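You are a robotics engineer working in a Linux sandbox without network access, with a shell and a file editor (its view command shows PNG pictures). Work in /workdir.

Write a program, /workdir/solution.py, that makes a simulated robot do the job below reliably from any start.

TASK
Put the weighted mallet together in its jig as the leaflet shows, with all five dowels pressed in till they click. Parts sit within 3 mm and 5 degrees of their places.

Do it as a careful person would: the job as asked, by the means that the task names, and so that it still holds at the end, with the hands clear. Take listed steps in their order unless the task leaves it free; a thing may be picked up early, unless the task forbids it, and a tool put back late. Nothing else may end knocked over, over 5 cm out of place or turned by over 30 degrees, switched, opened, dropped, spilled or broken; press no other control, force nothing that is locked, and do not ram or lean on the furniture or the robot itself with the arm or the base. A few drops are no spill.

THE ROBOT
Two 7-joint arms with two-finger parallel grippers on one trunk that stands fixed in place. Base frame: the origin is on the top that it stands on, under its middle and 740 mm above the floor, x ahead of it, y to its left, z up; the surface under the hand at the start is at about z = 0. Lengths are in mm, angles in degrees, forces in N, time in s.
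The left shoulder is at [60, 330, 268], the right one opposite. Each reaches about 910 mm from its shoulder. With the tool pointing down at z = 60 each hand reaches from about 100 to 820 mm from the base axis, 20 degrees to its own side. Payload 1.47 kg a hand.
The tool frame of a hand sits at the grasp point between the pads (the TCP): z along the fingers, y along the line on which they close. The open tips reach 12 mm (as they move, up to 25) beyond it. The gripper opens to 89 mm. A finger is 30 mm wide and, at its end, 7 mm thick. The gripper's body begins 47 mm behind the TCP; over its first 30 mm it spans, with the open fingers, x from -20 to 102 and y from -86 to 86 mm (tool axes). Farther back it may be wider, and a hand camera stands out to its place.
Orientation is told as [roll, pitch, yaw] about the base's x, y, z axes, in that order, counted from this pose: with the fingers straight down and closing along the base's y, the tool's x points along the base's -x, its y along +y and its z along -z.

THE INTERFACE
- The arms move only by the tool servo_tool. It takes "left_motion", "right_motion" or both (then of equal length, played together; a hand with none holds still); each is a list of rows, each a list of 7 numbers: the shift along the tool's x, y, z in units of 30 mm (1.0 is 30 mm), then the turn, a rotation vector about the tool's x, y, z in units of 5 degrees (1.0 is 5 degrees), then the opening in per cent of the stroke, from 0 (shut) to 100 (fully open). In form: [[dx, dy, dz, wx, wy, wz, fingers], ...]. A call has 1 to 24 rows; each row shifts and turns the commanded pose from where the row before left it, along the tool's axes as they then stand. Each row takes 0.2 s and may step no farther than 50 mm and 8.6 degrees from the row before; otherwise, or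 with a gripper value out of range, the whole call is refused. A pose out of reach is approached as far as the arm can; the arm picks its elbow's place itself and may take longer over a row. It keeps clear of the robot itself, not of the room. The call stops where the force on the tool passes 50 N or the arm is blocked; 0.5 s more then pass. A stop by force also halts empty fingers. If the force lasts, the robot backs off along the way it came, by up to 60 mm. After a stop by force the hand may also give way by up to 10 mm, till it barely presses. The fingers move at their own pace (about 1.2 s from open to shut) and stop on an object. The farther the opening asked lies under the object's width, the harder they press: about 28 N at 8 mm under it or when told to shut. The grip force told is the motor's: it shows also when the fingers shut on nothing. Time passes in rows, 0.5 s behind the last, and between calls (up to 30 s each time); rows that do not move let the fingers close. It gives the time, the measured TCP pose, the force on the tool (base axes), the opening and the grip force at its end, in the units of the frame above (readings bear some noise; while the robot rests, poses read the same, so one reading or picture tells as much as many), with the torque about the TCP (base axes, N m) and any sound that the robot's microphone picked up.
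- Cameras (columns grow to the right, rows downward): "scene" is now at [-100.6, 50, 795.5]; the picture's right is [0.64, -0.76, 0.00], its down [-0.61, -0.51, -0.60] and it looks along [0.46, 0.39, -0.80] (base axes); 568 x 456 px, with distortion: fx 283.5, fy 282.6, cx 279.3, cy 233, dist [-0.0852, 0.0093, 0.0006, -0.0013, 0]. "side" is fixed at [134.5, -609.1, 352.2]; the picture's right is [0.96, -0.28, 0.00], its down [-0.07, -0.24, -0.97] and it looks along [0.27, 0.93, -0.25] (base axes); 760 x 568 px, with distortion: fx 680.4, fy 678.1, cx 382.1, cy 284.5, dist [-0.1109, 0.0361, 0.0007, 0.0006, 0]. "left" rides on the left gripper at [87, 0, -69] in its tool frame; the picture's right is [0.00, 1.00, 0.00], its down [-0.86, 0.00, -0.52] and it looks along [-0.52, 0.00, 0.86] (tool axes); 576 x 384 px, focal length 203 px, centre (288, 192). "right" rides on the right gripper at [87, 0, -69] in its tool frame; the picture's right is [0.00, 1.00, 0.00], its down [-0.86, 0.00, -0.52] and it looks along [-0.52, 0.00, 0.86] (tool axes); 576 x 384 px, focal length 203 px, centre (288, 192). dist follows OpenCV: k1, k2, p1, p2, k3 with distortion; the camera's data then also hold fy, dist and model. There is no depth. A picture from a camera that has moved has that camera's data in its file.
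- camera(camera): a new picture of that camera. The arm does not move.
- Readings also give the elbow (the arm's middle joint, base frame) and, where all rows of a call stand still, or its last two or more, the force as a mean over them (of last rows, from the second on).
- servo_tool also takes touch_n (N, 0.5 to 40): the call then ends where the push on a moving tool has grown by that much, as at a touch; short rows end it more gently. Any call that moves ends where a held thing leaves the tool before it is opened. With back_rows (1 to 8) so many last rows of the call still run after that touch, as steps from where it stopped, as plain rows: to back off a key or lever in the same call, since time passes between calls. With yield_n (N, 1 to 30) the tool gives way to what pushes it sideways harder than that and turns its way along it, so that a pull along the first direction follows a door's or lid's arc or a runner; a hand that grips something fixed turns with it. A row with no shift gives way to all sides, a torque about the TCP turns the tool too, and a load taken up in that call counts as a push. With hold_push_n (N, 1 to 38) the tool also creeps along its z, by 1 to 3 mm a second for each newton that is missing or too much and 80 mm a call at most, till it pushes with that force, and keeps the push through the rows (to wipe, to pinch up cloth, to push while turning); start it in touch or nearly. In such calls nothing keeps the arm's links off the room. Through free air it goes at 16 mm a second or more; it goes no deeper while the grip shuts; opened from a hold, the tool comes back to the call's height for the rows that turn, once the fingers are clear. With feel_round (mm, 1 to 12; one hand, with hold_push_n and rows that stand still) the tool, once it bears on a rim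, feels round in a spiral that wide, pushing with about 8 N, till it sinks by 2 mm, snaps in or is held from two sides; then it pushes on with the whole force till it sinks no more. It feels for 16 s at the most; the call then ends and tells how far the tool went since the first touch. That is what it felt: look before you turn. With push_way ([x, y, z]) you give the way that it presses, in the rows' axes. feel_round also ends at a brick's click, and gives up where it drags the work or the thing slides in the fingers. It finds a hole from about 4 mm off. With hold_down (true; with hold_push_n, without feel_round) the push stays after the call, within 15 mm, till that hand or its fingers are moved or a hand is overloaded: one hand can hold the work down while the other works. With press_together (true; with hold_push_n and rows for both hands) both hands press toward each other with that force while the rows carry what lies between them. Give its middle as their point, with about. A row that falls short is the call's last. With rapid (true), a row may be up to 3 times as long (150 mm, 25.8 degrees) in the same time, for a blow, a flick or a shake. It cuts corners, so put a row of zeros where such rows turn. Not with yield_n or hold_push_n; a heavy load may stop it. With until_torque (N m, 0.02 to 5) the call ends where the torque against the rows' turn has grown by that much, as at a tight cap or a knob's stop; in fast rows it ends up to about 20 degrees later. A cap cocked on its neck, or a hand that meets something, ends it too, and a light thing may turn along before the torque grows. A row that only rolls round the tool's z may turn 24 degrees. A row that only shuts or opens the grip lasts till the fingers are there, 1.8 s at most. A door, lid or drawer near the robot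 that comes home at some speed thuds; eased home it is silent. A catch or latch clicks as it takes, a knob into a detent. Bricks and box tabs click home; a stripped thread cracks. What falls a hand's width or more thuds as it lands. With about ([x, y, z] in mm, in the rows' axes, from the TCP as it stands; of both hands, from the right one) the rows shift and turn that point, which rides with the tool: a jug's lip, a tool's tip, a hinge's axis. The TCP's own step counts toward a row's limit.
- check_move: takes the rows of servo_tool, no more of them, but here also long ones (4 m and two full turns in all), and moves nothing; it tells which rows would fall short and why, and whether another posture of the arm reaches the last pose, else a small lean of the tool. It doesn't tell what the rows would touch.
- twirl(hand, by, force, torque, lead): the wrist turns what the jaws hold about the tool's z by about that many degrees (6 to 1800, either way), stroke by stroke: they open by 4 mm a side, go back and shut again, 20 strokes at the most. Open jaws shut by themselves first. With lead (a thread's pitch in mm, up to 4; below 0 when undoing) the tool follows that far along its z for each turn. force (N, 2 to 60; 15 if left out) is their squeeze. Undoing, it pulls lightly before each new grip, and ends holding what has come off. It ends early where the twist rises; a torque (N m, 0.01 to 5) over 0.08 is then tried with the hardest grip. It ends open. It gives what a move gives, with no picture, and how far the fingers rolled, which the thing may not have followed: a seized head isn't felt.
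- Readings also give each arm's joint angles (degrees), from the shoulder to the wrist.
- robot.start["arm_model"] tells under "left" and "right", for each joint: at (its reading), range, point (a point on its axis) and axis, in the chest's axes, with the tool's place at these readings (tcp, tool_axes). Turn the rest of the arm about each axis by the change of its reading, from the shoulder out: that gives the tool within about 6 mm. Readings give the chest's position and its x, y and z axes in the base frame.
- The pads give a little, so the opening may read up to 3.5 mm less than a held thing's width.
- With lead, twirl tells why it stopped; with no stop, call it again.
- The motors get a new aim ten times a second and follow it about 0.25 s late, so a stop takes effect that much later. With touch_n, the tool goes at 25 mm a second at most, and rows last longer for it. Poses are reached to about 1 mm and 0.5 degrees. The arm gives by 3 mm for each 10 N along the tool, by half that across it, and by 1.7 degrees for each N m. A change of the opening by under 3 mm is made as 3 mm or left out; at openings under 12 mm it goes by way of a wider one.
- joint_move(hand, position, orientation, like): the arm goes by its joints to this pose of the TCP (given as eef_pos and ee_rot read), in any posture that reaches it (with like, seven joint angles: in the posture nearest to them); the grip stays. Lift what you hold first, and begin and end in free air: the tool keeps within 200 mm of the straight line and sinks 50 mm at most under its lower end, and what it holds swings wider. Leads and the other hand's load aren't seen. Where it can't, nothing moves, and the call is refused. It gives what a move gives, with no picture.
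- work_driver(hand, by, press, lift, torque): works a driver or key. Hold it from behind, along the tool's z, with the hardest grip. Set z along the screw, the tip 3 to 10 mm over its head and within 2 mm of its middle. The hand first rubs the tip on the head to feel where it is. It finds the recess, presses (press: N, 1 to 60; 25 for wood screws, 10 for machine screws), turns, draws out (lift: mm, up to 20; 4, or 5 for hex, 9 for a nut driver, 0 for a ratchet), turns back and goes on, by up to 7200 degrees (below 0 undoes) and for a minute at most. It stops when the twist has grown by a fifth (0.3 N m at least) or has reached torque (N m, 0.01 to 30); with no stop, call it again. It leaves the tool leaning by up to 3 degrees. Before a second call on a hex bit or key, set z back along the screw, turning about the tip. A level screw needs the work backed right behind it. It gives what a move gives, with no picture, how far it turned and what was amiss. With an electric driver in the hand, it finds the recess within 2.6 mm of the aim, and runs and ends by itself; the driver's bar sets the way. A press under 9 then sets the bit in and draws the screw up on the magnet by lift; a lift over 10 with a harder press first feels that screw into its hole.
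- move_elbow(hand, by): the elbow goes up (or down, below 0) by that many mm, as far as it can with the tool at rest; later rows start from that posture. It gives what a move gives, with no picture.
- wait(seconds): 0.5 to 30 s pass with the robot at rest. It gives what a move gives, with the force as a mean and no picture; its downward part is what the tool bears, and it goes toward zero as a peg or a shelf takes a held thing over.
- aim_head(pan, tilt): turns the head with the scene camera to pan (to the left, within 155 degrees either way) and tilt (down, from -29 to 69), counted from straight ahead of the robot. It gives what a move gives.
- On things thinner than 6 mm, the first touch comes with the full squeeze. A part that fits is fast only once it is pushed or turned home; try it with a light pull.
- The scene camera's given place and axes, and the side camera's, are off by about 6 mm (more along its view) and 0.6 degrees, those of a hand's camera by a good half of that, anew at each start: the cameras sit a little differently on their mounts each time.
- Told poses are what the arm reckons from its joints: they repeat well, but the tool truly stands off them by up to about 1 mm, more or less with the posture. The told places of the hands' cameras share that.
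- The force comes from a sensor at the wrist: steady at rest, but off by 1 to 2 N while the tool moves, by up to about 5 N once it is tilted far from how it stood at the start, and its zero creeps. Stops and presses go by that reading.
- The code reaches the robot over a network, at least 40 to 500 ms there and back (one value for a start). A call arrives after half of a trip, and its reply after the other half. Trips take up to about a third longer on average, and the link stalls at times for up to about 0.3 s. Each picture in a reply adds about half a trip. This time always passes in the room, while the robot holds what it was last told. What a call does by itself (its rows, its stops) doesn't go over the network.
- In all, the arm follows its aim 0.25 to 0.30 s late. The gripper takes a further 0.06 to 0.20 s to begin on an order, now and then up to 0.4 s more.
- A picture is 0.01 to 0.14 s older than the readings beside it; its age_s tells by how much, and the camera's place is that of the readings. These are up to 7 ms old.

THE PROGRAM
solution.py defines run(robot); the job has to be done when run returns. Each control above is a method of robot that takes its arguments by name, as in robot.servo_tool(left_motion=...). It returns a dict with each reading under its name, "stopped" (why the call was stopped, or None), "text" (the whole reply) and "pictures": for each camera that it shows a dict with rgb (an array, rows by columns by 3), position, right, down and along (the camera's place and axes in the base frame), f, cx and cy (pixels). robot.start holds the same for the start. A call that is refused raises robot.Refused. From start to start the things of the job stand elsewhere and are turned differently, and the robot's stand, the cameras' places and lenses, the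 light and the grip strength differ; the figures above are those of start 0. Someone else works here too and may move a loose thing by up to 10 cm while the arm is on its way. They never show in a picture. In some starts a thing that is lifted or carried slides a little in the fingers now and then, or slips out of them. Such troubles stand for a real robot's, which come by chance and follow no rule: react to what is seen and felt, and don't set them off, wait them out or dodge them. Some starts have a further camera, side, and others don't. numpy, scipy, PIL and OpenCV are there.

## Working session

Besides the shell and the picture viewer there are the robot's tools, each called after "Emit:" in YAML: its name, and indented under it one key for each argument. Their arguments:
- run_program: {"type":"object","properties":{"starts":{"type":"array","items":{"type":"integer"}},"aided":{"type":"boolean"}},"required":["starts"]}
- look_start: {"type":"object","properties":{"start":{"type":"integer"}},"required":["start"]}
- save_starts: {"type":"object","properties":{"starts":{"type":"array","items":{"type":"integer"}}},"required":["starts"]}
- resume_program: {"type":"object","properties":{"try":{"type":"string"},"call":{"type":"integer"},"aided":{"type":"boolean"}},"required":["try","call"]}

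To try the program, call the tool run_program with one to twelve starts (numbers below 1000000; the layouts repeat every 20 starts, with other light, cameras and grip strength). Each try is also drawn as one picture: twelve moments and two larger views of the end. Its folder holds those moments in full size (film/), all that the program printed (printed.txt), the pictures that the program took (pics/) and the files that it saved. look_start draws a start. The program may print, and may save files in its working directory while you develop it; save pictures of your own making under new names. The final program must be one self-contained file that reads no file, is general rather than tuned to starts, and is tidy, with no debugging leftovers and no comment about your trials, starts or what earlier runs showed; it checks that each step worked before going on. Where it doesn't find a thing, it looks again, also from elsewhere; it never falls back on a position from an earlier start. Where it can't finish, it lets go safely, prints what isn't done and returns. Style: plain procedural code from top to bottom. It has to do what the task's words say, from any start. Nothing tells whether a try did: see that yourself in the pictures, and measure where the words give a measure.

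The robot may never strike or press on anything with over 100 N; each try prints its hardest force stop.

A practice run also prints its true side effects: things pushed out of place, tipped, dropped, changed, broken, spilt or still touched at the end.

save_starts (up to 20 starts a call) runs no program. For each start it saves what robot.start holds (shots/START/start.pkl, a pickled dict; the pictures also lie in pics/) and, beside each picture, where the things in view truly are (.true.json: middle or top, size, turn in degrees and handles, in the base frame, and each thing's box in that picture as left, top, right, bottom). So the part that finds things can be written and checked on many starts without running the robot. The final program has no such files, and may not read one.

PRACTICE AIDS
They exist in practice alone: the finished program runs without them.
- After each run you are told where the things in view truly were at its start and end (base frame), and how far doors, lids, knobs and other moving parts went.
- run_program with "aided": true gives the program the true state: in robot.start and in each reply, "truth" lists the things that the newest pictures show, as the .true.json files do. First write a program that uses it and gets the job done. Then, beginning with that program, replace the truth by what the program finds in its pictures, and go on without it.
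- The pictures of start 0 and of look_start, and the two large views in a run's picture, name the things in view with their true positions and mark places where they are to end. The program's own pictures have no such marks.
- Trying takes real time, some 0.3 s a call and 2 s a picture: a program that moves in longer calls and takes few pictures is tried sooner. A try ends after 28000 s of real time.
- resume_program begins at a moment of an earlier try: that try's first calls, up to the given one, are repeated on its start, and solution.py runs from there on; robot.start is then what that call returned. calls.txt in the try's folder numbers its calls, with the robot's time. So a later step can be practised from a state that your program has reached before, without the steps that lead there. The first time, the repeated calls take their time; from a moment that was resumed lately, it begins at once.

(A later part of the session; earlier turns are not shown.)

Emit:
run_program:
  starts: [2000,2001,2002,2003,2004,2005,2006,2007,2008,2009]

```text
start 2000: the program ran to its end; ended at 870 s after 464 calls; force stops 0; side effects: none; picture: runs/035_start2000/film.png
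truly, at the start (base frame, mm): marked cheek middle [168.0, 526.0, 9.0], turned 22.0 degrees; mallet handle middle [319.0, 396.0, 11.0], turned -91.0 degrees; red cheek middle [543.0, 465.0, 9.0], turned -174.0 degrees; core block middle [228.0, 48.0, 11.0], turned -129.0 degrees; brass weight middle [167.0, 139.0, 11.0], turned -4.0 degrees; core block middle [334.0, -29.0, 11.0], turned 80.0 degrees; brass weight middle [517.0, 70.0, 11.0], turned 36.0 degrees; dowel middle [308.0, 112.0, 31.0], turned -90.0 degrees; dowel middle [344.0, 68.0, 31.0], turned -90.0 degrees; dowel middle [380.0, 112.0, 31.0], turned -90.0 degrees; dowel middle [416.0, 68.0, 31.0], turned -90.0 degrees; dowel middle [452.0, 112.0, 31.0], turned -90.0 degrees; leaflet middle [669.0, 187.0, 133.0], turned -92.0 degrees; vice screw middle [376.0, -151.0, 18.0], turned -89.0 degrees; vice screw middle [376.0, -221.0, 18.0], turned -91.0 degrees
truly, at the end (base frame, mm): marked cheek middle [465.0, 251.0, 17.0], turned 90.0 degrees; mallet handle middle [371.0, 250.0, 37.0], turned -90.0 degrees; red cheek middle [465.0, 251.0, 57.0], turned -89.0 degrees; core block middle [465.0, 292.0, 37.0], turned -90.0 degrees; brass weight middle [465.0, 292.0, 37.0], turned -7.0 degrees; core block middle [465.0, 210.0, 37.0], turned 91.0 degrees; brass weight middle [465.0, 209.0, 37.0], turned 31.0 degrees; dowel middle [445.0, 291.0, 39.0], turned -99.0 degrees; dowel middle [446.0, 209.0, 39.0], turned -89.0 degrees; dowel middle [465.0, 251.0, 39.0], turned -85.0 degrees; dowel middle [484.0, 292.0, 39.0], turned -84.0 degrees; dowel middle [485.0, 210.0, 39.0], turned -79.0 degrees; leaflet middle [669.0, 187.0, 133.0], turned -92.0 degrees; vice screw middle [376.0, -286.0, 18.0],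 turned -88.0 degrees; vice screw middle [376.0, -221.0, 18.0], turned -91.0 degrees; padauk socket knob middle [365.0, -632.0, 17.0], turned -68.0 degrees
The mallet is put together.

start 2001: the program ran to its end; ended at 774 s after 474 calls; force stops 0; side effects: none; picture: runs/035_start2001/film.png
truly, at the start (base frame, mm): marked cheek middle [256.0, 422.0, 9.0], turned -132.0 degrees; mallet handle middle [348.0, 282.0, 11.0], turned -91.0 degrees; red cheek middle [411.0, 411.0, 9.0], turned -54.0 degrees; core block middle [209.0, -153.0, 11.0], turned -171.0 degrees; brass weight middle [369.0, -91.0, 11.0], turned 90.0 degrees; core block middle [233.0, 0.0, 11.0], turned 3.0 degrees; brass weight middle [366.0, -155.0, 11.0], turned 89.0 degrees; dowel middle [308.0, 12.0, 31.0], turned -90.0 degrees; dowel middle [344.0, -32.0, 31.0], turned -90.0 degrees; dowel middle [380.0, 12.0, 31.0], turned -90.0 degrees; dowel middle [416.0, -32.0, 31.0], turned -90.0 degrees; dowel middle [452.0, 12.0, 31.0], turned -90.0 degrees; vice screw middle [376.0, -251.0, 18.0], turned -89.0 degrees; vice screw middle [376.0, -321.0, 18.0], turned -91.0 degrees; leaflet middle [669.0, 73.0, 133.0], turned -87.0 degrees; vice screw middle [376.0, -386.0, 18.0], turned -88.0 degrees
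truly, at the end (base frame, mm): marked cheek middle [464.0, 150.0, 17.0], turned -90.0 degrees; mallet handle middle [370.0, 150.0, 37.0], turned -90.0 degrees; red cheek middle [464.0, 150.0, 57.0], turned 90.0 degrees; core block middle [464.0, 191.0, 37.0], turned -90.0 degrees; brass weight middle [464.0, 109.0, 37.0], turned 94.0 degrees; core block middle [464.0, 109.0, 37.0], turned 90.0 degrees; brass weight middle [464.0, 191.0, 37.0], turned 88.0 degrees; dowel middle [445.0, 191.0, 39.0], turned -90.0 degrees; dowel middle [444.0, 109.0, 39.0], turned -90.0 degrees; dowel middle [464.0, 150.0, 39.0], turned -81.0 degrees; dowel middle [484.0, 191.0, 39.0], turned -90.0 degrees; dowel middle [483.0, 109.0, 40.0], turned -83.0 degrees; leaflet middle [669.0, 73.0, 133.0], turned -87.0 degrees; vice screw middle [376.0, -386.0, 18.0], turned -88.0 degrees; vice screw middle [376.0, -321.0, 18.0], turned -91.0 degrees; vice screw middle [376.0, -251.0, 18.0], turned -89.0 degrees
The mallet is put together.

start 2002: the program ran to its end; ended at 756 s after 451 calls; force stops 0; side effects: none; picture: runs/035_start2002/film.png
truly, at the start (base frame, mm): marked cheek middle [122.0, 613.0, 9.0], turned -130.0 degrees; mallet handle middle [261.0, 489.0, 11.0], turned -85.0 degrees; red cheek middle [396.0, 596.0, 9.0], turned 153.0 degrees; core block middle [264.0, 105.0, 11.0], turned -23.0 degrees; brass weight middle [223.0, 196.0, 11.0], turned 105.0 degrees; core block middle [458.0, 67.0, 11.0], turned 140.0 degrees; brass weight middle [501.0, 252.0, 11.0], turned 93.0 degrees; dowel middle [308.0, 212.0, 31.0], turned -90.0 degrees; dowel middle [344.0, 168.0, 31.0], turned -90.0 degrees; dowel middle [380.0, 212.0, 31.0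], turned -90.0 degrees; dowel middle [416.0, 168.0, 31.0], turned -90.0 degrees; dowel middle [452.0, 212.0, 31.0], turned -90.0 degrees; vice screw middle [376.0, -51.0, 18.0], turned -89.0 degrees; vice screw middle [376.0, -121.0, 18.0], turned -91.0 degrees; vice screw middle [376.0, -186.0, 18.0], turned -88.0 degrees; leaflet middle [663.0, 420.0, 133.0], turned -94.0 degrees
truly, at the end (base frame, mm): marked cheek middle [466.0, 351.0, 17.0], turned -90.0 degrees; mallet handle middle [372.0, 351.0, 37.0], turned -90.0 degrees; red cheek middle [466.0, 351.0, 57.0], turned -89.0 degrees; core block middle [466.0, 392.0, 37.0], turned 91.0 degrees; brass weight middle [466.0, 391.0, 37.0], turned 96.0 degrees; core block middle [466.0, 309.0, 37.0], turned -90.0 degrees; brass weight middle [465.0, 309.0, 37.0], turned -174.0 degrees; dowel middle [446.0, 392.0, 39.0], turned -83.0 degrees; dowel middle [446.0, 309.0, 39.0], turned -86.0 degrees; dowel middle [466.0, 351.0, 39.0], turned -88.0 degrees; dowel middle [485.0, 392.0, 39.0], turned -85.0 degrees; dowel middle [486.0, 310.0, 38.0], turned -88.0 degrees; leaflet middle [663.0, 420.0, 133.0], turned -94.0 degrees; padauk socket knob middle [365.0, -532.0, 17.0], turned -68.0 degrees; vice screw middle [376.0, -186.0, 18.0], turned -88.0 degrees; walnut socket knob middle [365.0, -668.0, 17.0], turned -79.0 degrees
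The mallet is put together.

start 2003: the program ran to its end; ended at 862 s after 449 calls; force stops 0; side effects: none; picture: runs/035_start2003/film.png
truly, at the start (base frame, mm): marked cheek middle [136.0, 576.0, 9.0], turned 6.0 degrees; mallet handle middle [374.0, 549.0, 11.0], turned -93.0 degrees; red cheek middle [321.0, 681.0, 9.0], turned -101.0 degrees; core block middle [278.0, 67.0, 11.0], turned -166.0 degrees; brass weight middle [169.0, 205.0, 11.0], turned 49.0 degrees; core block middle [464.0, 273.0, 11.0], turned 68.0 degrees; brass weight middle [443.0, 99.0, 11.0], turned -22.0 degrees; dowel middle [258.0, 262.0, 31.0], turned -90.0 degrees; dowel middle [294.0, 218.0, 31.0], turned -90.0 degrees; dowel middle [330.0, 262.0, 31.0], turned -90.0 degrees; dowel middle [366.0, 218.0, 31.0], turned -90.0 degrees; dowel middle [402.0, 262.0, 31.0], turned -90.0 degrees; vice screw middle [326.0, -1.0, 18.0], turned -89.0 degrees; vice screw middle [326.0, -71.0, 18.0], turned -91.0 degrees; vice screw middle [326.0, -136.0, 18.0], turned -88.0 degrees; leaflet middle [620.0, 422.0, 133.0], turned -90.0 degrees
truly, at the end (base frame, mm): marked cheek middle [415.0, 401.0, 17.0], turned 90.0 degrees; mallet handle middle [321.0, 400.0, 37.0], turned -90.0 degrees; red cheek middle [416.0, 401.0, 57.0], turned -90.0 degrees; core block middle [416.0, 442.0, 37.0], turned -90.0 degrees; brass weight middle [416.0, 442.0, 37.0], turned 53.0 degrees; core block middle [416.0, 359.0, 37.0], turned -90.0 degrees; brass weight middle [416.0, 359.0, 37.0], turned -21.0 degrees; dowel middle [396.0, 442.0, 38.0], turned -83.0 degrees; dowel middle [396.0, 360.0, 39.0], turned -85.0 degrees; dowel middle [416.0, 401.0, 39.0],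 turned -83.0 degrees; dowel middle [435.0, 442.0, 40.0], turned -90.0 degrees; dowel middle [435.0, 359.0, 39.0], turned -89.0 degrees; leaflet middle [620.0, 422.0, 133.0], turned -90.0 degrees; padauk socket knob middle [315.0, -482.0, 17.0], turned -68.0 degrees; walnut socket knob middle [315.0, -618.0, 17.0], turned -79.0 degrees; leaflet middle [624.0, -310.0, 133.0], turned -90.0 degrees
The mallet is put together.

start 2004: the program ran to its end; ended at 875 s after 529 calls; force stops 0; side effects: none; picture: runs/035_start2004/film.png
truly, at the start (base frame, mm): marked cheek middle [287.0, 393.0, 9.0], turned -144.0 degrees; mallet handle middle [347.0, 280.0, 11.0], turned -86.0 degrees; red cheek middle [442.0, 397.0, 9.0], turned -131.0 degrees; core block middle [246.0, -87.0, 11.0], turned 91.0 degrees; brass weight middle [80.0, -61.0, 11.0], turned 179.0 degrees; core block middle [520.0, -141.0, 11.0], turned -114.0 degrees; brass weight middle [165.0, -65.0, 11.0], turned 107.0 degrees; dowel middle [308.0, 12.0, 31.0], turned -90.0 degrees; dowel middle [344.0, -32.0, 31.0], turned -90.0 degrees; dowel middle [380.0, 12.0, 31.0], turned -90.0 degrees; dowel middle [416.0, -32.0, 31.0], turned -90.0 degrees; dowel middle [452.0, 12.0, 31.0], turned -90.0 degrees; vice screw middle [376.0, -251.0, 18.0], turned -89.0 degrees; leaflet middle [656.0, 133.0, 133.0], turned -92.0 degrees; vice screw middle [376.0, -321.0, 18.0], turned -91.0 degrees; vice screw middle [376.0, -386.0, 18.0], turned -88.0 degrees
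truly, at the end (base frame, mm): marked cheek middle [466.0, 150.0, 17.0], turned -90.0 degrees; mallet handle middle [371.0, 150.0, 37.0], turned -90.0 degrees; red cheek middle [466.0, 149.0, 57.0], turned -90.0 degrees; core block middle [465.0, 191.0, 37.0], turned -90.0 degrees; brass weight middle [466.0, 190.0, 37.0], turned 168.0 degrees; core block middle [466.0, 109.0, 37.0], turned -89.0 degrees; brass weight middle [465.0, 109.0, 37.0], turned 55.0 degrees; dowel middle [446.0, 191.0, 39.0], turned -119.0 degrees; dowel middle [446.0, 109.0, 39.0], turned -88.0 degrees; dowel middle [466.0, 150.0, 39.0], turned -90.0 degrees; dowel middle [485.0, 191.0, 39.0], turned -82.0 degrees; dowel middle [485.0, 109.0, 40.0], turned -89.0 degrees; leaflet middle [656.0, 133.0, 133.0], turned -92.0 degrees; vice screw middle [376.0, -386.0, 18.0], turned -88.0 degrees; vice screw middle [376.0, -321.0, 18.0], turned -91.0 degrees; vice screw middle [376.0, -251.0, 18.0], turned -89.0 degrees
Trying again, as the weight slipped out of the fingers.
The mallet is put together.

start 2005: the program ran to its end; ended at 982 s after 551 calls; force stops 0; side effects: none; picture: runs/035_start2005/film.png
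truly, at the start (base frame, mm): marked cheek middle [213.0, 362.0, 9.0], turned -54.0 degrees; mallet handle middle [329.0, 242.0, 11.0], turned -93.0 degrees; red cheek middle [449.0, 376.0, 9.0], turned -90.0 degrees; core block middle [98.0, -188.0, 11.0], turned 160.0 degrees; brass weight middle [461.0, -37.0, 11.0], turned 1.0 degrees; core block middle [538.0, -184.0, 11.0], turned -159.0 degrees; brass weight middle [437.0, -109.0, 11.0], turned -121.0 degrees; dowel middle [258.0, -38.0, 31.0], turned -90.0 degrees; dowel middle [294.0, -82.0, 31.0], turned -90.0 degrees; dowel middle [330.0, -38.0, 31.0], turned -90.0 degrees; dowel middle [366.0, -82.0, 31.0], turned -90.0 degrees; dowel middle [402.0, -38.0, 31.0], turned -90.0 degrees; leaflet middle [601.0, 84.0, 133.0], turned -93.0 degrees; vice screw middle [326.0, -301.0, 18.0], turned -89.0 degrees; vice screw middle [326.0, -371.0, 18.0], turned -91.0 degrees
truly, at the end (base frame, mm): marked cheek middle [415.0, 100.0, 17.0], turned 90.0 degrees; mallet handle middle [321.0, 100.0, 37.0], turned -90.0 degrees; red cheek middle [415.0, 100.0, 57.0], turned 90.0 degrees; core block middle [415.0, 141.0, 37.0], turned 90.0 degrees; brass weight middle [416.0, 58.0, 37.0], turned -43.0 degrees; core block middle [415.0, 58.0, 37.0], turned -89.0 degrees; brass weight middle [415.0, 141.0, 37.0], turned -99.0 degrees; dowel middle [395.0, 141.0, 39.0], turned -90.0 degrees; dowel middle [396.0, 59.0, 39.0], turned -81.0 degrees; dowel middle [415.0, 100.0, 38.0], turned -76.0 degrees; dowel middle [434.0, 141.0, 38.0], turned -89.0 degrees; dowel middle [435.0, 59.0, 39.0], turned -90.0 degrees; leaflet middle [601.0, 84.0, 133.0], turned -93.0 degrees; vice screw middle [326.0, -436.0, 18.0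], turned -88.0 degrees; vice screw middle [326.0, -371.0, 18.0], turned -91.0 degrees; vice screw middle [326.0, -301.0, 18.0], turned -89.0 degrees
Trying again, as the fingers did not get down to the marked cheek.
Trying again, as the dowel slipped out of the fingers.
The mallet is put together.

start 2006: the program ran to its end; ended at 795 s after 460 calls; force stops 0; side effects: none; picture: runs/035_start2006/film.png
truly, at the start (base frame, mm): marked cheek middle [193.0, 530.0, 9.0], turned 15.0 degrees; mallet handle middle [182.0, 254.0, 11.0], turned 0.0 degrees; red cheek middle [368.0, 561.0, 9.0], turned 12.0 degrees; core block middle [324.0, 72.0, 11.0], turned 101.0 degrees; brass weight middle [247.0, 67.0, 11.0], turned -114.0 degrees; core block middle [437.0, 51.0, 11.0], turned -131.0 degrees; brass weight middle [238.0, 247.0, 11.0], turned 61.0 degrees; dowel middle [308.0, 212.0, 31.0], turned -90.0 degrees; dowel middle [344.0, 168.0, 31.0], turned -90.0 degrees; dowel middle [380.0, 212.0, 31.0], turned -90.0 degrees; dowel middle [416.0, 168.0, 31.0], turned -90.0 degrees; dowel middle [452.0, 212.0, 31.0], turned -90.0 degrees; vice screw middle [376.0, -51.0, 18.0], turned -89.0 degrees; vice screw middle [376.0, -121.0, 18.0], turned -91.0 degrees; leaflet middle [639.0, 285.0, 133.0], turned -93.0 degrees; vice screw middle [376.0, -186.0, 18.0], turned -88.0 degrees
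truly, at the end (base frame, mm): marked cheek middle [465.0, 349.0, 17.0], turned 90.0 degrees; mallet handle middle [371.0, 350.0, 37.0], turned -90.0 degrees; red cheek middle [466.0, 349.0, 57.0], turned 89.0 degrees; core block middle [465.0, 391.0, 37.0], turned -90.0 degrees; brass weight middle [465.0, 308.0, 37.0], turned -116.0 degrees; core block middle [465.0, 308.0, 37.0], turned -91.0 degrees; brass weight middle [465.0, 390.0, 37.0], turned 141.0 degrees; dowel middle [446.0, 390.0, 40.0], turned -82.0 degrees; dowel middle [446.0, 308.0, 39.0], turned -85.0 degrees; dowel middle [465.0, 349.0, 39.0], turned -90.0 degrees; dowel middle [485.0, 390.0, 39.0], turned -86.0 degrees; dowel middle [485.0, 308.0, 39.0], turned -81.0 degrees; leaflet middle [639.0, 285.0, 133.0], turned -93.0 degrees; padauk socket knob middle [365.0, -532.0, 17.0], turned -68.0 degrees; vice screw middle [376.0, -186.0, 18.0], turned -88.0 degrees; walnut socket knob middle [365.0, -668.0, 17.0], turned -79.0 degrees
The mallet is put together.

start 2007: the program ran to its end; ended at 806 s after 516 calls; force stops 0; side effects: none; picture: runs/035_start2007/film.png
truly, at the start (base frame, mm): marked cheek middle [137.0, 528.0, 9.0], turned -58.0 degrees; mallet handle middle [411.0, 512.0, 11.0], turned -98.0 degrees; red cheek middle [400.0, 635.0, 9.0], turned -125.0 degrees; core block middle [181.0, 236.0, 11.0], turned 92.0 degrees; brass weight middle [501.0, 210.0, 11.0], turned -10.0 degrees; core block middle [292.0, 100.0, 11.0], turned 126.0 degrees; brass weight middle [182.0, 36.0, 11.0], turned -40.0 degrees; dowel middle [308.0, 212.0, 31.0], turned -90.0 degrees; dowel middle [344.0, 168.0, 31.0], turned -90.0 degrees; dowel middle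 [380.0, 212.0, 31.0], turned -90.0 degrees; dowel middle [416.0, 168.0, 31.0], turned -90.0 degrees; dowel middle [452.0, 212.0, 31.0], turned -90.0 degrees; vice screw middle [376.0, -51.0, 18.0], turned -89.0 degrees; vice screw middle [376.0, -121.0, 18.0], turned -91.0 degrees; vice screw middle [376.0, -186.0, 18.0], turned -88.0 degrees; leaflet middle [672.0, 414.0, 133.0], turned -88.0 degrees
truly, at the end (base frame, mm): marked cheek middle [466.0, 349.0, 17.0], turned 90.0 degrees; mallet handle middle [371.0, 349.0, 37.0], turned -90.0 degrees; red cheek middle [466.0, 349.0, 57.0], turned -90.0 degrees; core block middle [466.0, 390.0, 37.0], turned 90.0 degrees; brass weight middle [466.0, 307.0, 37.0], turned -12.0 degrees; core block middle [466.0, 308.0, 37.0], turned -91.0 degrees; brass weight middle [466.0, 390.0, 37.0], turned -37.0 degrees; dowel middle [446.0, 390.0, 38.0], turned -89.0 degrees; dowel middle [446.0, 308.0, 39.0], turned -88.0 degrees; dowel middle [466.0, 349.0, 39.0], turned -87.0 degrees; dowel middle [485.0, 390.0, 39.0], turned -90.0 degrees; dowel middle [485.0, 308.0, 39.0], turned -88.0 degrees; leaflet middle [672.0, 414.0, 133.0], turned -88.0 degrees; padauk socket knob middle [365.0, -532.0, 17.0], turned -68.0 degrees; vice screw middle [376.0, -186.0, 18.0], turned -88.0 degrees; walnut socket knob middle [365.0, -668.0, 17.0], turned -79.0 degrees
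Trying again, as the handle slipped out of the fingers.
Trying again, as the fingers did not close on the block.
The mallet is put together.

start 2008: the program ran to its end; ended at 783 s after 506 calls; force stops 0; side effects: none; picture: runs/035_start2008/film.png
truly, at the start (base frame, mm): marked cheek middle [162.0, 474.0, 9.0], turned 44.0 degrees; mallet handle middle [391.0, 414.0, 11.0], turned -94.0 degrees; red cheek middle [434.0, 518.0, 9.0], turned 26.0 degrees; core block middle [162.0, 73.0, 11.0], turned 90.0 degrees; brass weight middle [327.0, -30.0, 11.0], turned -71.0 degrees; core block middle [572.0, 50.0, 11.0], turned 132.0 degrees; brass weight middle [500.0, 106.0, 11.0], turned 62.0 degrees; dowel middle [308.0, 112.0, 31.0], turned -90.0 degrees; dowel middle [344.0, 68.0, 31.0], turned -90.0 degrees; dowel middle [380.0, 112.0, 31.0], turned -90.0 degrees; dowel middle [416.0, 68.0, 31.0], turned -90.0 degrees; dowel middle [452.0, 112.0, 31.0], turned -90.0 degrees; vice screw middle [376.0, -151.0, 18.0], turned -89.0 degrees; vice screw middle [376.0, -221.0, 18.0], turned -91.0 degrees; leaflet middle [655.0, 333.0, 133.0], turned -94.0 degrees
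truly, at the end (base frame, mm): marked cheek middle [464.0, 249.0, 17.0], turned 90.0 degrees; mallet handle middle [370.0, 250.0, 37.0], turned -90.0 degrees; red cheek middle [464.0, 249.0, 57.0], turned 90.0 degrees; core block middle [465.0, 290.0, 37.0], turned -90.0 degrees; brass weight middle [465.0, 290.0, 37.0], turned -76.0 degrees; core block middle [465.0, 208.0, 37.0], turned 90.0 degrees; brass weight middle [464.0, 208.0, 37.0], turned 53.0 degrees; dowel middle [445.0, 290.0, 39.0], turned -89.0 degrees; dowel middle [445.0, 208.0, 39.0], turned -90.0 degrees; dowel middle [464.0, 249.0, 39.0], turned -90.0 degrees; dowel middle [484.0, 290.0, 39.0], turned -89.0 degrees; dowel middle [484.0, 208.0, 38.0], turned -83.0 degrees; leaflet middle [655.0, 333.0, 133.0], turned -94.0 degrees; vice screw middle [376.0, -286.0, 18.0], turned -88.0 degrees; vice screw middle [376.0, -221.0, 18.0], turned -91.0 degrees; padauk socket knob middle [365.0, -632.0, 17.0], turned -68.0 degrees
Trying again, as the block slipped out of the fingers.
The mallet is put together.

start 2009: the program ran to its end; ended at 859 s after 491 calls; force stops 0; side effects: none; picture: runs/035_start2009/film.png
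truly, at the start (base frame, mm): marked cheek middle [231.0, 488.0, 9.0], turned 155.0 degrees; mallet handle middle [349.0, 384.0, 11.0], turned -87.0 degrees; red cheek middle [491.0, 524.0, 9.0], turned -80.0 degrees; core block middle [318.0, -8.0, 11.0], turned 126.0 degrees; brass weight middle [217.0, -10.0, 11.0], turned -167.0 degrees; core block middle [583.0, -18.0, 11.0], turned -45.0 degrees; brass weight middle [539.0, 61.0, 11.0], turned 36.0 degrees; dowel middle [308.0, 112.0, 31.0], turned -90.0 degrees; dowel middle [344.0, 68.0, 31.0], turned -90.0 degrees; dowel middle [380.0, 112.0, 31.0], turned -90.0 degrees; dowel middle [416.0, 68.0, 31.0], turned -90.0 degrees; dowel middle [452.0, 112.0, 31.0], turned -90.0 degrees; leaflet middle [666.0, 341.0, 133.0], turned -94.0 degrees; vice screw middle [376.0, -151.0, 18.0], turned -89.0 degrees; vice screw middle [376.0, -221.0, 18.0], turned -91.0 degrees; vice screw middle [376.0, -286.0, 18.0], turned -88.0 degrees
truly, at the end (base frame, mm): marked cheek middle [464.0, 250.0, 17.0], turned -90.0 degrees; mallet handle middle [371.0, 249.0, 37.0], turned -90.0 degrees; red cheek middle [465.0, 249.0, 57.0], turned 91.0 degrees; core block middle [464.0, 290.0, 37.0], turned -89.0 degrees; brass weight middle [464.0, 290.0, 37.0], turned -170.0 degrees; core block middle [465.0, 208.0, 37.0], turned 90.0 degrees; brass weight middle [465.0, 208.0, 37.0], turned 32.0 degrees; dowel middle [445.0, 290.0, 39.0], turned -89.0 degrees; dowel middle [446.0, 208.0, 39.0], turned -87.0 degrees; dowel middle [465.0, 249.0, 39.0], turned -88.0 degrees; dowel middle [484.0, 291.0, 39.0], turned -81.0 degrees; dowel middle [485.0, 209.0, 39.0], turned -82.0 degrees; leaflet middle [666.0, 341.0, 133.0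], turned -94.0 degrees; vice screw middle [376.0, -286.0, 18.0], turned -88.0 degrees; vice screw middle [376.0, -221.0, 18.0], turned -91.0 degrees; padauk socket knob middle [365.0, -632.0, 17.0], turned -68.0 degrees
Trying again, as the fingers did not get down to the block.
The mallet is put together.
```

```bash
cd /workdir && ls runs/035_start2001 && head -c 1200 runs/035_start2001/calls.txt; echo; for d in runs/035_start20*; do echo $d $(grep -ci "click\|snap" $d/calls.txt); done
```

```text
calls.txt
film
film.png
pics
printed.txt
solution.py
1 5.7 s joint_move
2 8.3 s joint_move
3 11.0 s joint_move
4 14.1 s joint_move
5 16.8 s joint_move
6 19.5 s joint_move
7 20.7 s wait
8 20.9 s camera
9 23.8 s joint_move
10 25.0 s wait
11 25.2 s camera
12 28.2 s joint_move
13 29.4 s wait
14 29.5 s camera
15 37.9 s joint_move
16 40.7 s joint_move
17 41.9 s wait
18 42.0 s camera
19 44.5 s joint_move
20 45.6 s wait
21 45.8 s camera
22 47.6 s joint_move
23 48.8 s wait
24 49.0 s camera
25 52.5 s joint_move
26 54.9 s joint_move
27 56.1 s wait
28 56.3 s camera
29 58.1 s joint_move
30 59.6 s joint_move
31 60.8 s wait
32 60.9 s camera
33 86.7 s joint_move
34 87.9 s wait
35 88.1 s camera
36 90.1 s servo_tool
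37 91.5 s servo_tool
38 94.7 s servo_tool
39 96.7 s servo_tool
40 98.5 s servo_tool
41 101.4 s joint_move
42 103.4 s joint_move
43 104.6 s wait
44 104.7 s camera
45 109.3 s servo_tool
46 110.5 s wait
47 110.6 s camera
48 112.3 s servo_tool
49 113.5 s wait
50 113.7 s camera
51 115.2 s servo_tool
52 116.4 s wait
53 116.6 s camera
54 118.3 s servo_tool
55 120.2 s servo_tool
56 124.8 s servo_tool
57 126.1 s servo_tool
58 127.8 s servo_tool
59 129.0 s servo_tool
60 130.3 s servo_tool
61 131.2 s servo_tool
62 132.4 s wait
63 132.6 s camera
64 13
runs/035_start2000 0
runs/035_start2001 0
runs/035_start2002 0
runs/035_start2003 0
runs/035_start2004 0
runs/035_start2005 0
runs/035_start2006 0
runs/035_start2007 0
runs/035_start2008 0
runs/035_start2009 0
```

View /workdir/runs/035_start2007/film.png

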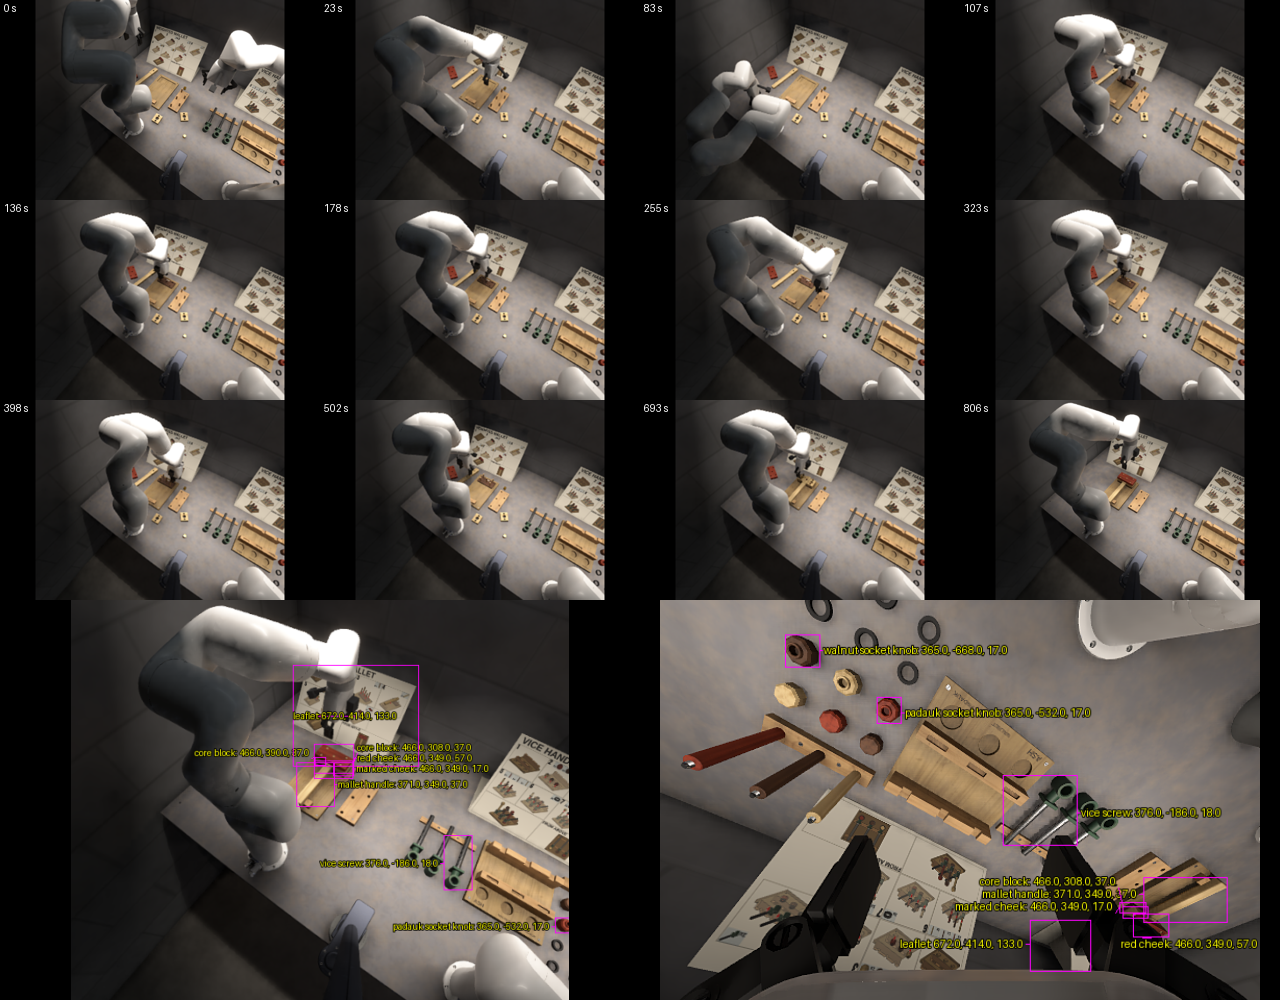

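```bash
cd /workdir && cat src/tail.py; for d in runs/034_start* runs/032_start*; do echo $d $(grep -c -i "heard.*\(snap\|click\)" $d/log.txt) $(grep -c -i "\(snap\|click\)" $d/log.txt); done; grep -i -m8 "snap\|click" runs/034_start1000/log.txt | cut -c1-220
```

```text
# ======== dev only
import pickle, copy, time as _time
DEV = dict(n=0, t0=_time.time())
TRUE_NAMES = {'marked cheek': ('marked cheek', -90), 'red cheek': ('red cheek', -90), 'handle': ('mallet handle', 90), 'block': ('core block', 90), 'weight': ('brass weight', 0), 'dowel': ('dowel', 0)}
def r1(v, n=1): return np.round(np.asarray(v, float), n).tolist()
def desc(t):
    m = middle_of(t); s = f"{t['kind']} {r1(m)} yaw {heading_of(t['pose'][:3, 0]):.1f} tilt {tilt_of(t['pose']):.1f}"
    tr = DEV.get('truth')
    if tr and t['kind'] in TRUE_NAMES:
        name, d = TRUE_NAMES[t['kind']]
        c = [i for i in tr if i['name'] == name]
        if c:
            i = min(c, key=lambda i: np.linalg.norm(m - i['centre']))
            s += f" | err {r1(m - i['centre'])}" + ('' if is_round(t) else f" dyaw {(heading_of(t['pose'][:3, 0]) - i['yaw'] - d + 90) % 180 - 90:.1f}") + f" ttilt {i['tilt']}"
    return s
def now(): return f"[{robot_state['reading'].get('time_s', 0):.0f}s]"
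def wrap(name, after=None, before=None):
    f = globals()[name]
    def g(*a, **k):
        if before: before(*a, **k)
        r = f(*a, **k)
        if after: after(r, *a, **k)
        return r
    globals()[name] = g
def dev_look(hand):
    call('wait', seconds=0.5)
    r = robot_state['robot'].camera(camera=hand)
    DEV['truth'] = r.get('truth'); DEV['n'] += 1
    pic = r['pictures'][hand]
    import inspect as _i
    tag = [f.function for f in _i.stack()[1:6] if f.function not in ('g', '<listcomp>')][:3]
    load = load_of(hand)
    pickle.dump(dict(pic=pic, hand=hand, reading={k: v for k, v in robot_state['reading'].items() if k not in ('pictures', 'text', 'truth')}, things=copy.deepcopy(things), held=None if not load else ([i for i, t in enumerate(things) if t is load['thing']][0], load['grip'], load['width']), mount=robot_state['mount'], grey=robot_state['grey'], truth=DEV['truth'], tag=tag), open(f"v{DEV['n']:03d}.pkl", 'wb'))
    print(f"    look {DEV['n']} {tag[0]} {now()}")
    return view_from(hand, pic)
look = dev_look
def after_call(r, control, **k):
    h = k.get('hand') or ('right' if 'right_motion' in k else 'left'); R = robot_state['reading']
    if control == 'joint_move':
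        dj = np.abs(joints_of(h) - k['like']).max()
        if dj > 6 or r or abs(k['like'][4]) > 60: print(f"    jm {h} {r1(k['position'], 0)} like {r1(k['like'], 0)} got {r1(joints_of(h), 0)} {r}")
    elif control == 'servo_tool' and (r or R.get('heard') or DEV.get('loud')):
        print(f"    servo {r1(reading(h, 'eef_pos'))} aim {r1(robot_state['aim'][h][:3, 3])} F {r1(reading(h, 'contact_force'))} gap {gap_of(h)} {R.get('heard', '')} {'FEEL ' if 'feel_round' in k else ''}{(r or '').split(';')[0][:70]}")
wrap('call', after_call)
_call = call
def call(control, **k):
    try: return _call(control, **k)
    except Refusal as e:
        print('    REFUSED', e, r1(joints_of(k.get('hand', 'left')), 0), '->', r1(k.get('like', 0), 0), r1(k.get('position', 0), 0)); raise
def after_survey(r):
    print('survey', now(), 'mount', r1((inverse(NOMINAL_MOUNT) @ robot_state['mount']['left'])[:3, 3]), r1(turn_between(NOMINAL_MOUNT, robot_state['mount']['left']), 2))
    for t in things[3:]:
        if t['kind'] != 'dowel': print('  ', desc(t) if 'hue' in KINDS[t['kind']] and not t.get('fixed') else (t['kind'], r1(t['pose'][:3, 3]), round(heading_of(t['pose'][:3, 0]), 2)), 'LOST' if t.get('lost') else '')
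wrap('survey', after_survey)
_best_of = best_of
def best_of(finds):
    DEV['scores'] = r1(sorted([f[0] for f in finds], reverse=True)[:3], 2)
    if not robot_state['calibrated'] or len(all_of('weight')) < 2: print('   scores', DEV['scores'])
    return _best_of(finds)
wrap('do_step', before=lambda steps: print('STEP', steps[0][:3], now(), f"real {_time.time() - DEV['t0']:.0f}"))
wrap('confirm', lambda r, part, view: print('  confirm', r, DEV['scores'], desc(part)))
def before_pick(part, plan, view):
    g = inverse(part['pose']) @ plan['tool']
    print(f"  pick {plan['hand']} {'final' if plan['site']['final'] else 'spare ' + str(r1(plan['site']['frame'][:3, 3], 0))} head {heading_of(plan['tool'][:3, 0]):.0f} tilt {angle_between(plan['tool'][:3, 2], (0, 0, -1)):.0f} w {plan['width']}+{plan['spare']} tcp {r1(g[:3, 3])}")
wrap('pick_up', before=before_pick)
def before_grip(view): DEV['g'] = load_of(view['hand'])['grip']
def after_grip(r, view):
    l = load_of(view['hand']); m = KINDS[l['thing']['kind']]['middle']
    print(f"  grip {r:.2f} d {r1(carried(l['grip'], m) - carried(DEV['g'], m))} rot {r1(DEV['g'][:3, :3] @ turn_between(DEV['g'], l['grip']))} reg {r1(view['tool'][:3, 3] - tool_of(view['hand'])[:3, 3])}", desc(l['thing']))
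wrap('measure_grip', after_grip, before_grip)
wrap('lower_into', lambda r, hand, site: print(f"  lowered {r} height {height_over(load_of(hand)['thing'], site):.1f} (release {site['release']}, entry {site['entry']})"))
def before_push(*a): DEV['loud'] = DEV.get('push loud')
def after_push(r, hand, lowest, force, rest): DEV['loud'] = False; print(f"  pushed to {force} N: tcp z {tool_of(hand)[2, 3]:.1f} clicks {robot_state['clicks']}")
wrap('push_down', after_push, before_push)
wrap('press', lambda r, part, site, force: print(f'  pressed {force}: felt {r:.1f}'))
_score_of = score_of
def score_of(thing, views):
    s = _score_of(thing, views); DEV.setdefault('all', []).append(s); return s
def before_inspect(*a): DEV['all'] = []
wrap('inspect', lambda r, part, site, known: print('  inspect', round(height_over(part, site), 1), r1(DEV['all'], 2), 'off', r1(middle_of(part) - carried(pose_at(site, 0), KINDS[part['kind']]['middle'])), desc(part)), before_inspect)
wrap('finds_anyhow', lambda r, part, views, centre, reach, sites: [print(f'  anyhow {reach} {s:.2f} ({len(views)} views)', desc(dict(kind=part['kind'], pose=p))) for s, p in r])
def before_seek(part, site):
    print('  seek', desc(part), now()); DEV['seeks'] = DEV.get('seeks', 0) + 1
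    if DEV['seeks'] > 1: raise SystemExit('dev cap')
def after_seek(r, part, site): print('  seek found', desc(part)); DEV['seeks'] = 0
wrap('seek', after_seek, before_seek)
_print = print
def print(*a, **k):
    with open('log.txt', 'a') as f: _print(*a, file=f)
    if str(a[0]).startswith(('Trying', 'Giving', 'The ', 'END', 'STOP', 'FAILED')): _print(*a, **k)
    if str(a[0]).startswith('Trying again'):
        DEV['troubles'] = DEV.get('troubles', 0) + 1
        if DEV['troubles'] > 16: raise SystemExit('dev cap')
_run = run
def run(robot):
    try:
        _run(robot)
    except SystemExit as e:
        print('STOP', e)
    finally:
        print('END', now(), f"real {_time.time() - DEV['t0']:.0f}", 'looks', DEV['n'])
wrap('drag', before=lambda part, plan, view: print(f"  pick DRAG way {r1(carried(plan['motion'], middle_of(part)) - middle_of(part), 0)} twist {heading_of(plan['motion'][:3, 0]):.0f} head {heading_of(plan['tool'][:3, 0]):.0f}", desc(part)))
def before_next(*a): DEV['tn'] = _time.process_time()
def after_next(r, *a):
    if _time.process_time() - DEV['tn'] > 5: print(f"  planning took {_time.process_time() - DEV['tn']:.0f}")
wrap('next_move', after_next, before_next)
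wrap('centre_on', lambda r, hand, line: print('  centred', r1(tool_of(hand)[:2, 3] - line)), lambda hand, line: print('  centring', r1(tool_of(hand)[:2, 3] - line)))
wrap('find_fixture', lambda r, kind, views: print(f'  fixture {kind} {r:.2f}', DEV['scores']))
runs/034_start1000 0 17
runs/034_start1021 0 17
runs/034_start1042 0 16
runs/034_start1063 0 17
runs/034_start1084 0 16
runs/034_start1105 0 17
runs/034_start1126 0 19
runs/034_start1147 0 17
runs/034_start1168 0 17
runs/034_start1189 0 17
runs/032_start710 0 17
runs/032_start731 0 16
runs/032_start752 0 17
runs/032_start773 0 17
runs/032_start794 0 17
runs/032_start815 0 16
runs/032_start836 0 17
runs/032_start857 0 17
runs/032_start878 0 17
runs/032_start899 0 17
    servo [444.9, 290.2, 64.5] aim [445.1, 291.1, 76.4] F [-0.3, -0.1, 0.5] gap 10.0 snap FEEL stopped in row 3 (left hand): it sank and bears again, or is held from
  pushed to 11 N: tcp z 63.3 clicks 1
  pushed to 12 N: tcp z 89.4 clicks 1
  pushed to 11 N: tcp z 67.3 clicks 1
    servo [443.8, 209.6, 90.3] aim [441.7, 210.4, 85.1] F [0.5, -0.3, 9.4] gap 0.0 snap 
  pushed to 28 N: tcp z 90.5 clicks 2
  pushed to 11 N: tcp z 63.6 clicks 2
    servo [464.8, 251.5, 90.3] aim [461.9, 252.0, 85.4] F [-0.5, 0.0, 9.1] gap 0.0 snap 
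```

```bash
cd /workdir && python - <<'EOF'
import glob
from PIL import Image
ims=[]
for s in range(2000,2010):
    f=sorted(glob.glob(f'runs/035_start{s}/pics/*left.png'))
    ims.append(Image.open(f[-1]).convert('RGB').crop((140,60,436,300)).resize((320,260)))
W=Image.new('RGB',(320*4,260*3))
for i,im in enumerate(ims): W.paste(im,(320*(i%4),260*(i//4)))
W.save('/tmp/last035.png')
EOF
```

```text
(no output)
```

```bash
cd /workdir && for d in runs/034_start* runs/032_start*; do echo $d snaps $(grep -c " snap" $d/log.txt) hard $(grep -c "pressed \(36\|42\)" $d/log.txt); done
```

```text
runs/034_start1000 snaps 5 hard 0
runs/034_start1021 snaps 5 hard 0
runs/034_start1042 snaps 5 hard 0
runs/034_start1063 snaps 5 hard 0
runs/034_start1084 snaps 5 hard 0
runs/034_start1105 snaps 5 hard 0
runs/034_start1126 snaps 5 hard 0
runs/034_start1147 snaps 5 hard 0
runs/034_start1168 snaps 5 hard 0
runs/034_start1189 snaps 5 hard 0
runs/032_start710 snaps 5 hard 0
runs/032_start731 snaps 5 hard 0
runs/032_start752 snaps 5 hard 0
runs/032_start773 snaps 5 hard 0
runs/032_start794 snaps 5 hard 0
runs/032_start815 snaps 5 hard 0
runs/032_start836 snaps 5 hard 0
runs/032_start857 snaps 5 hard 0
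runs/032_start878 snaps 5 hard 0
runs/032_start899 snaps 5 hard 0
```

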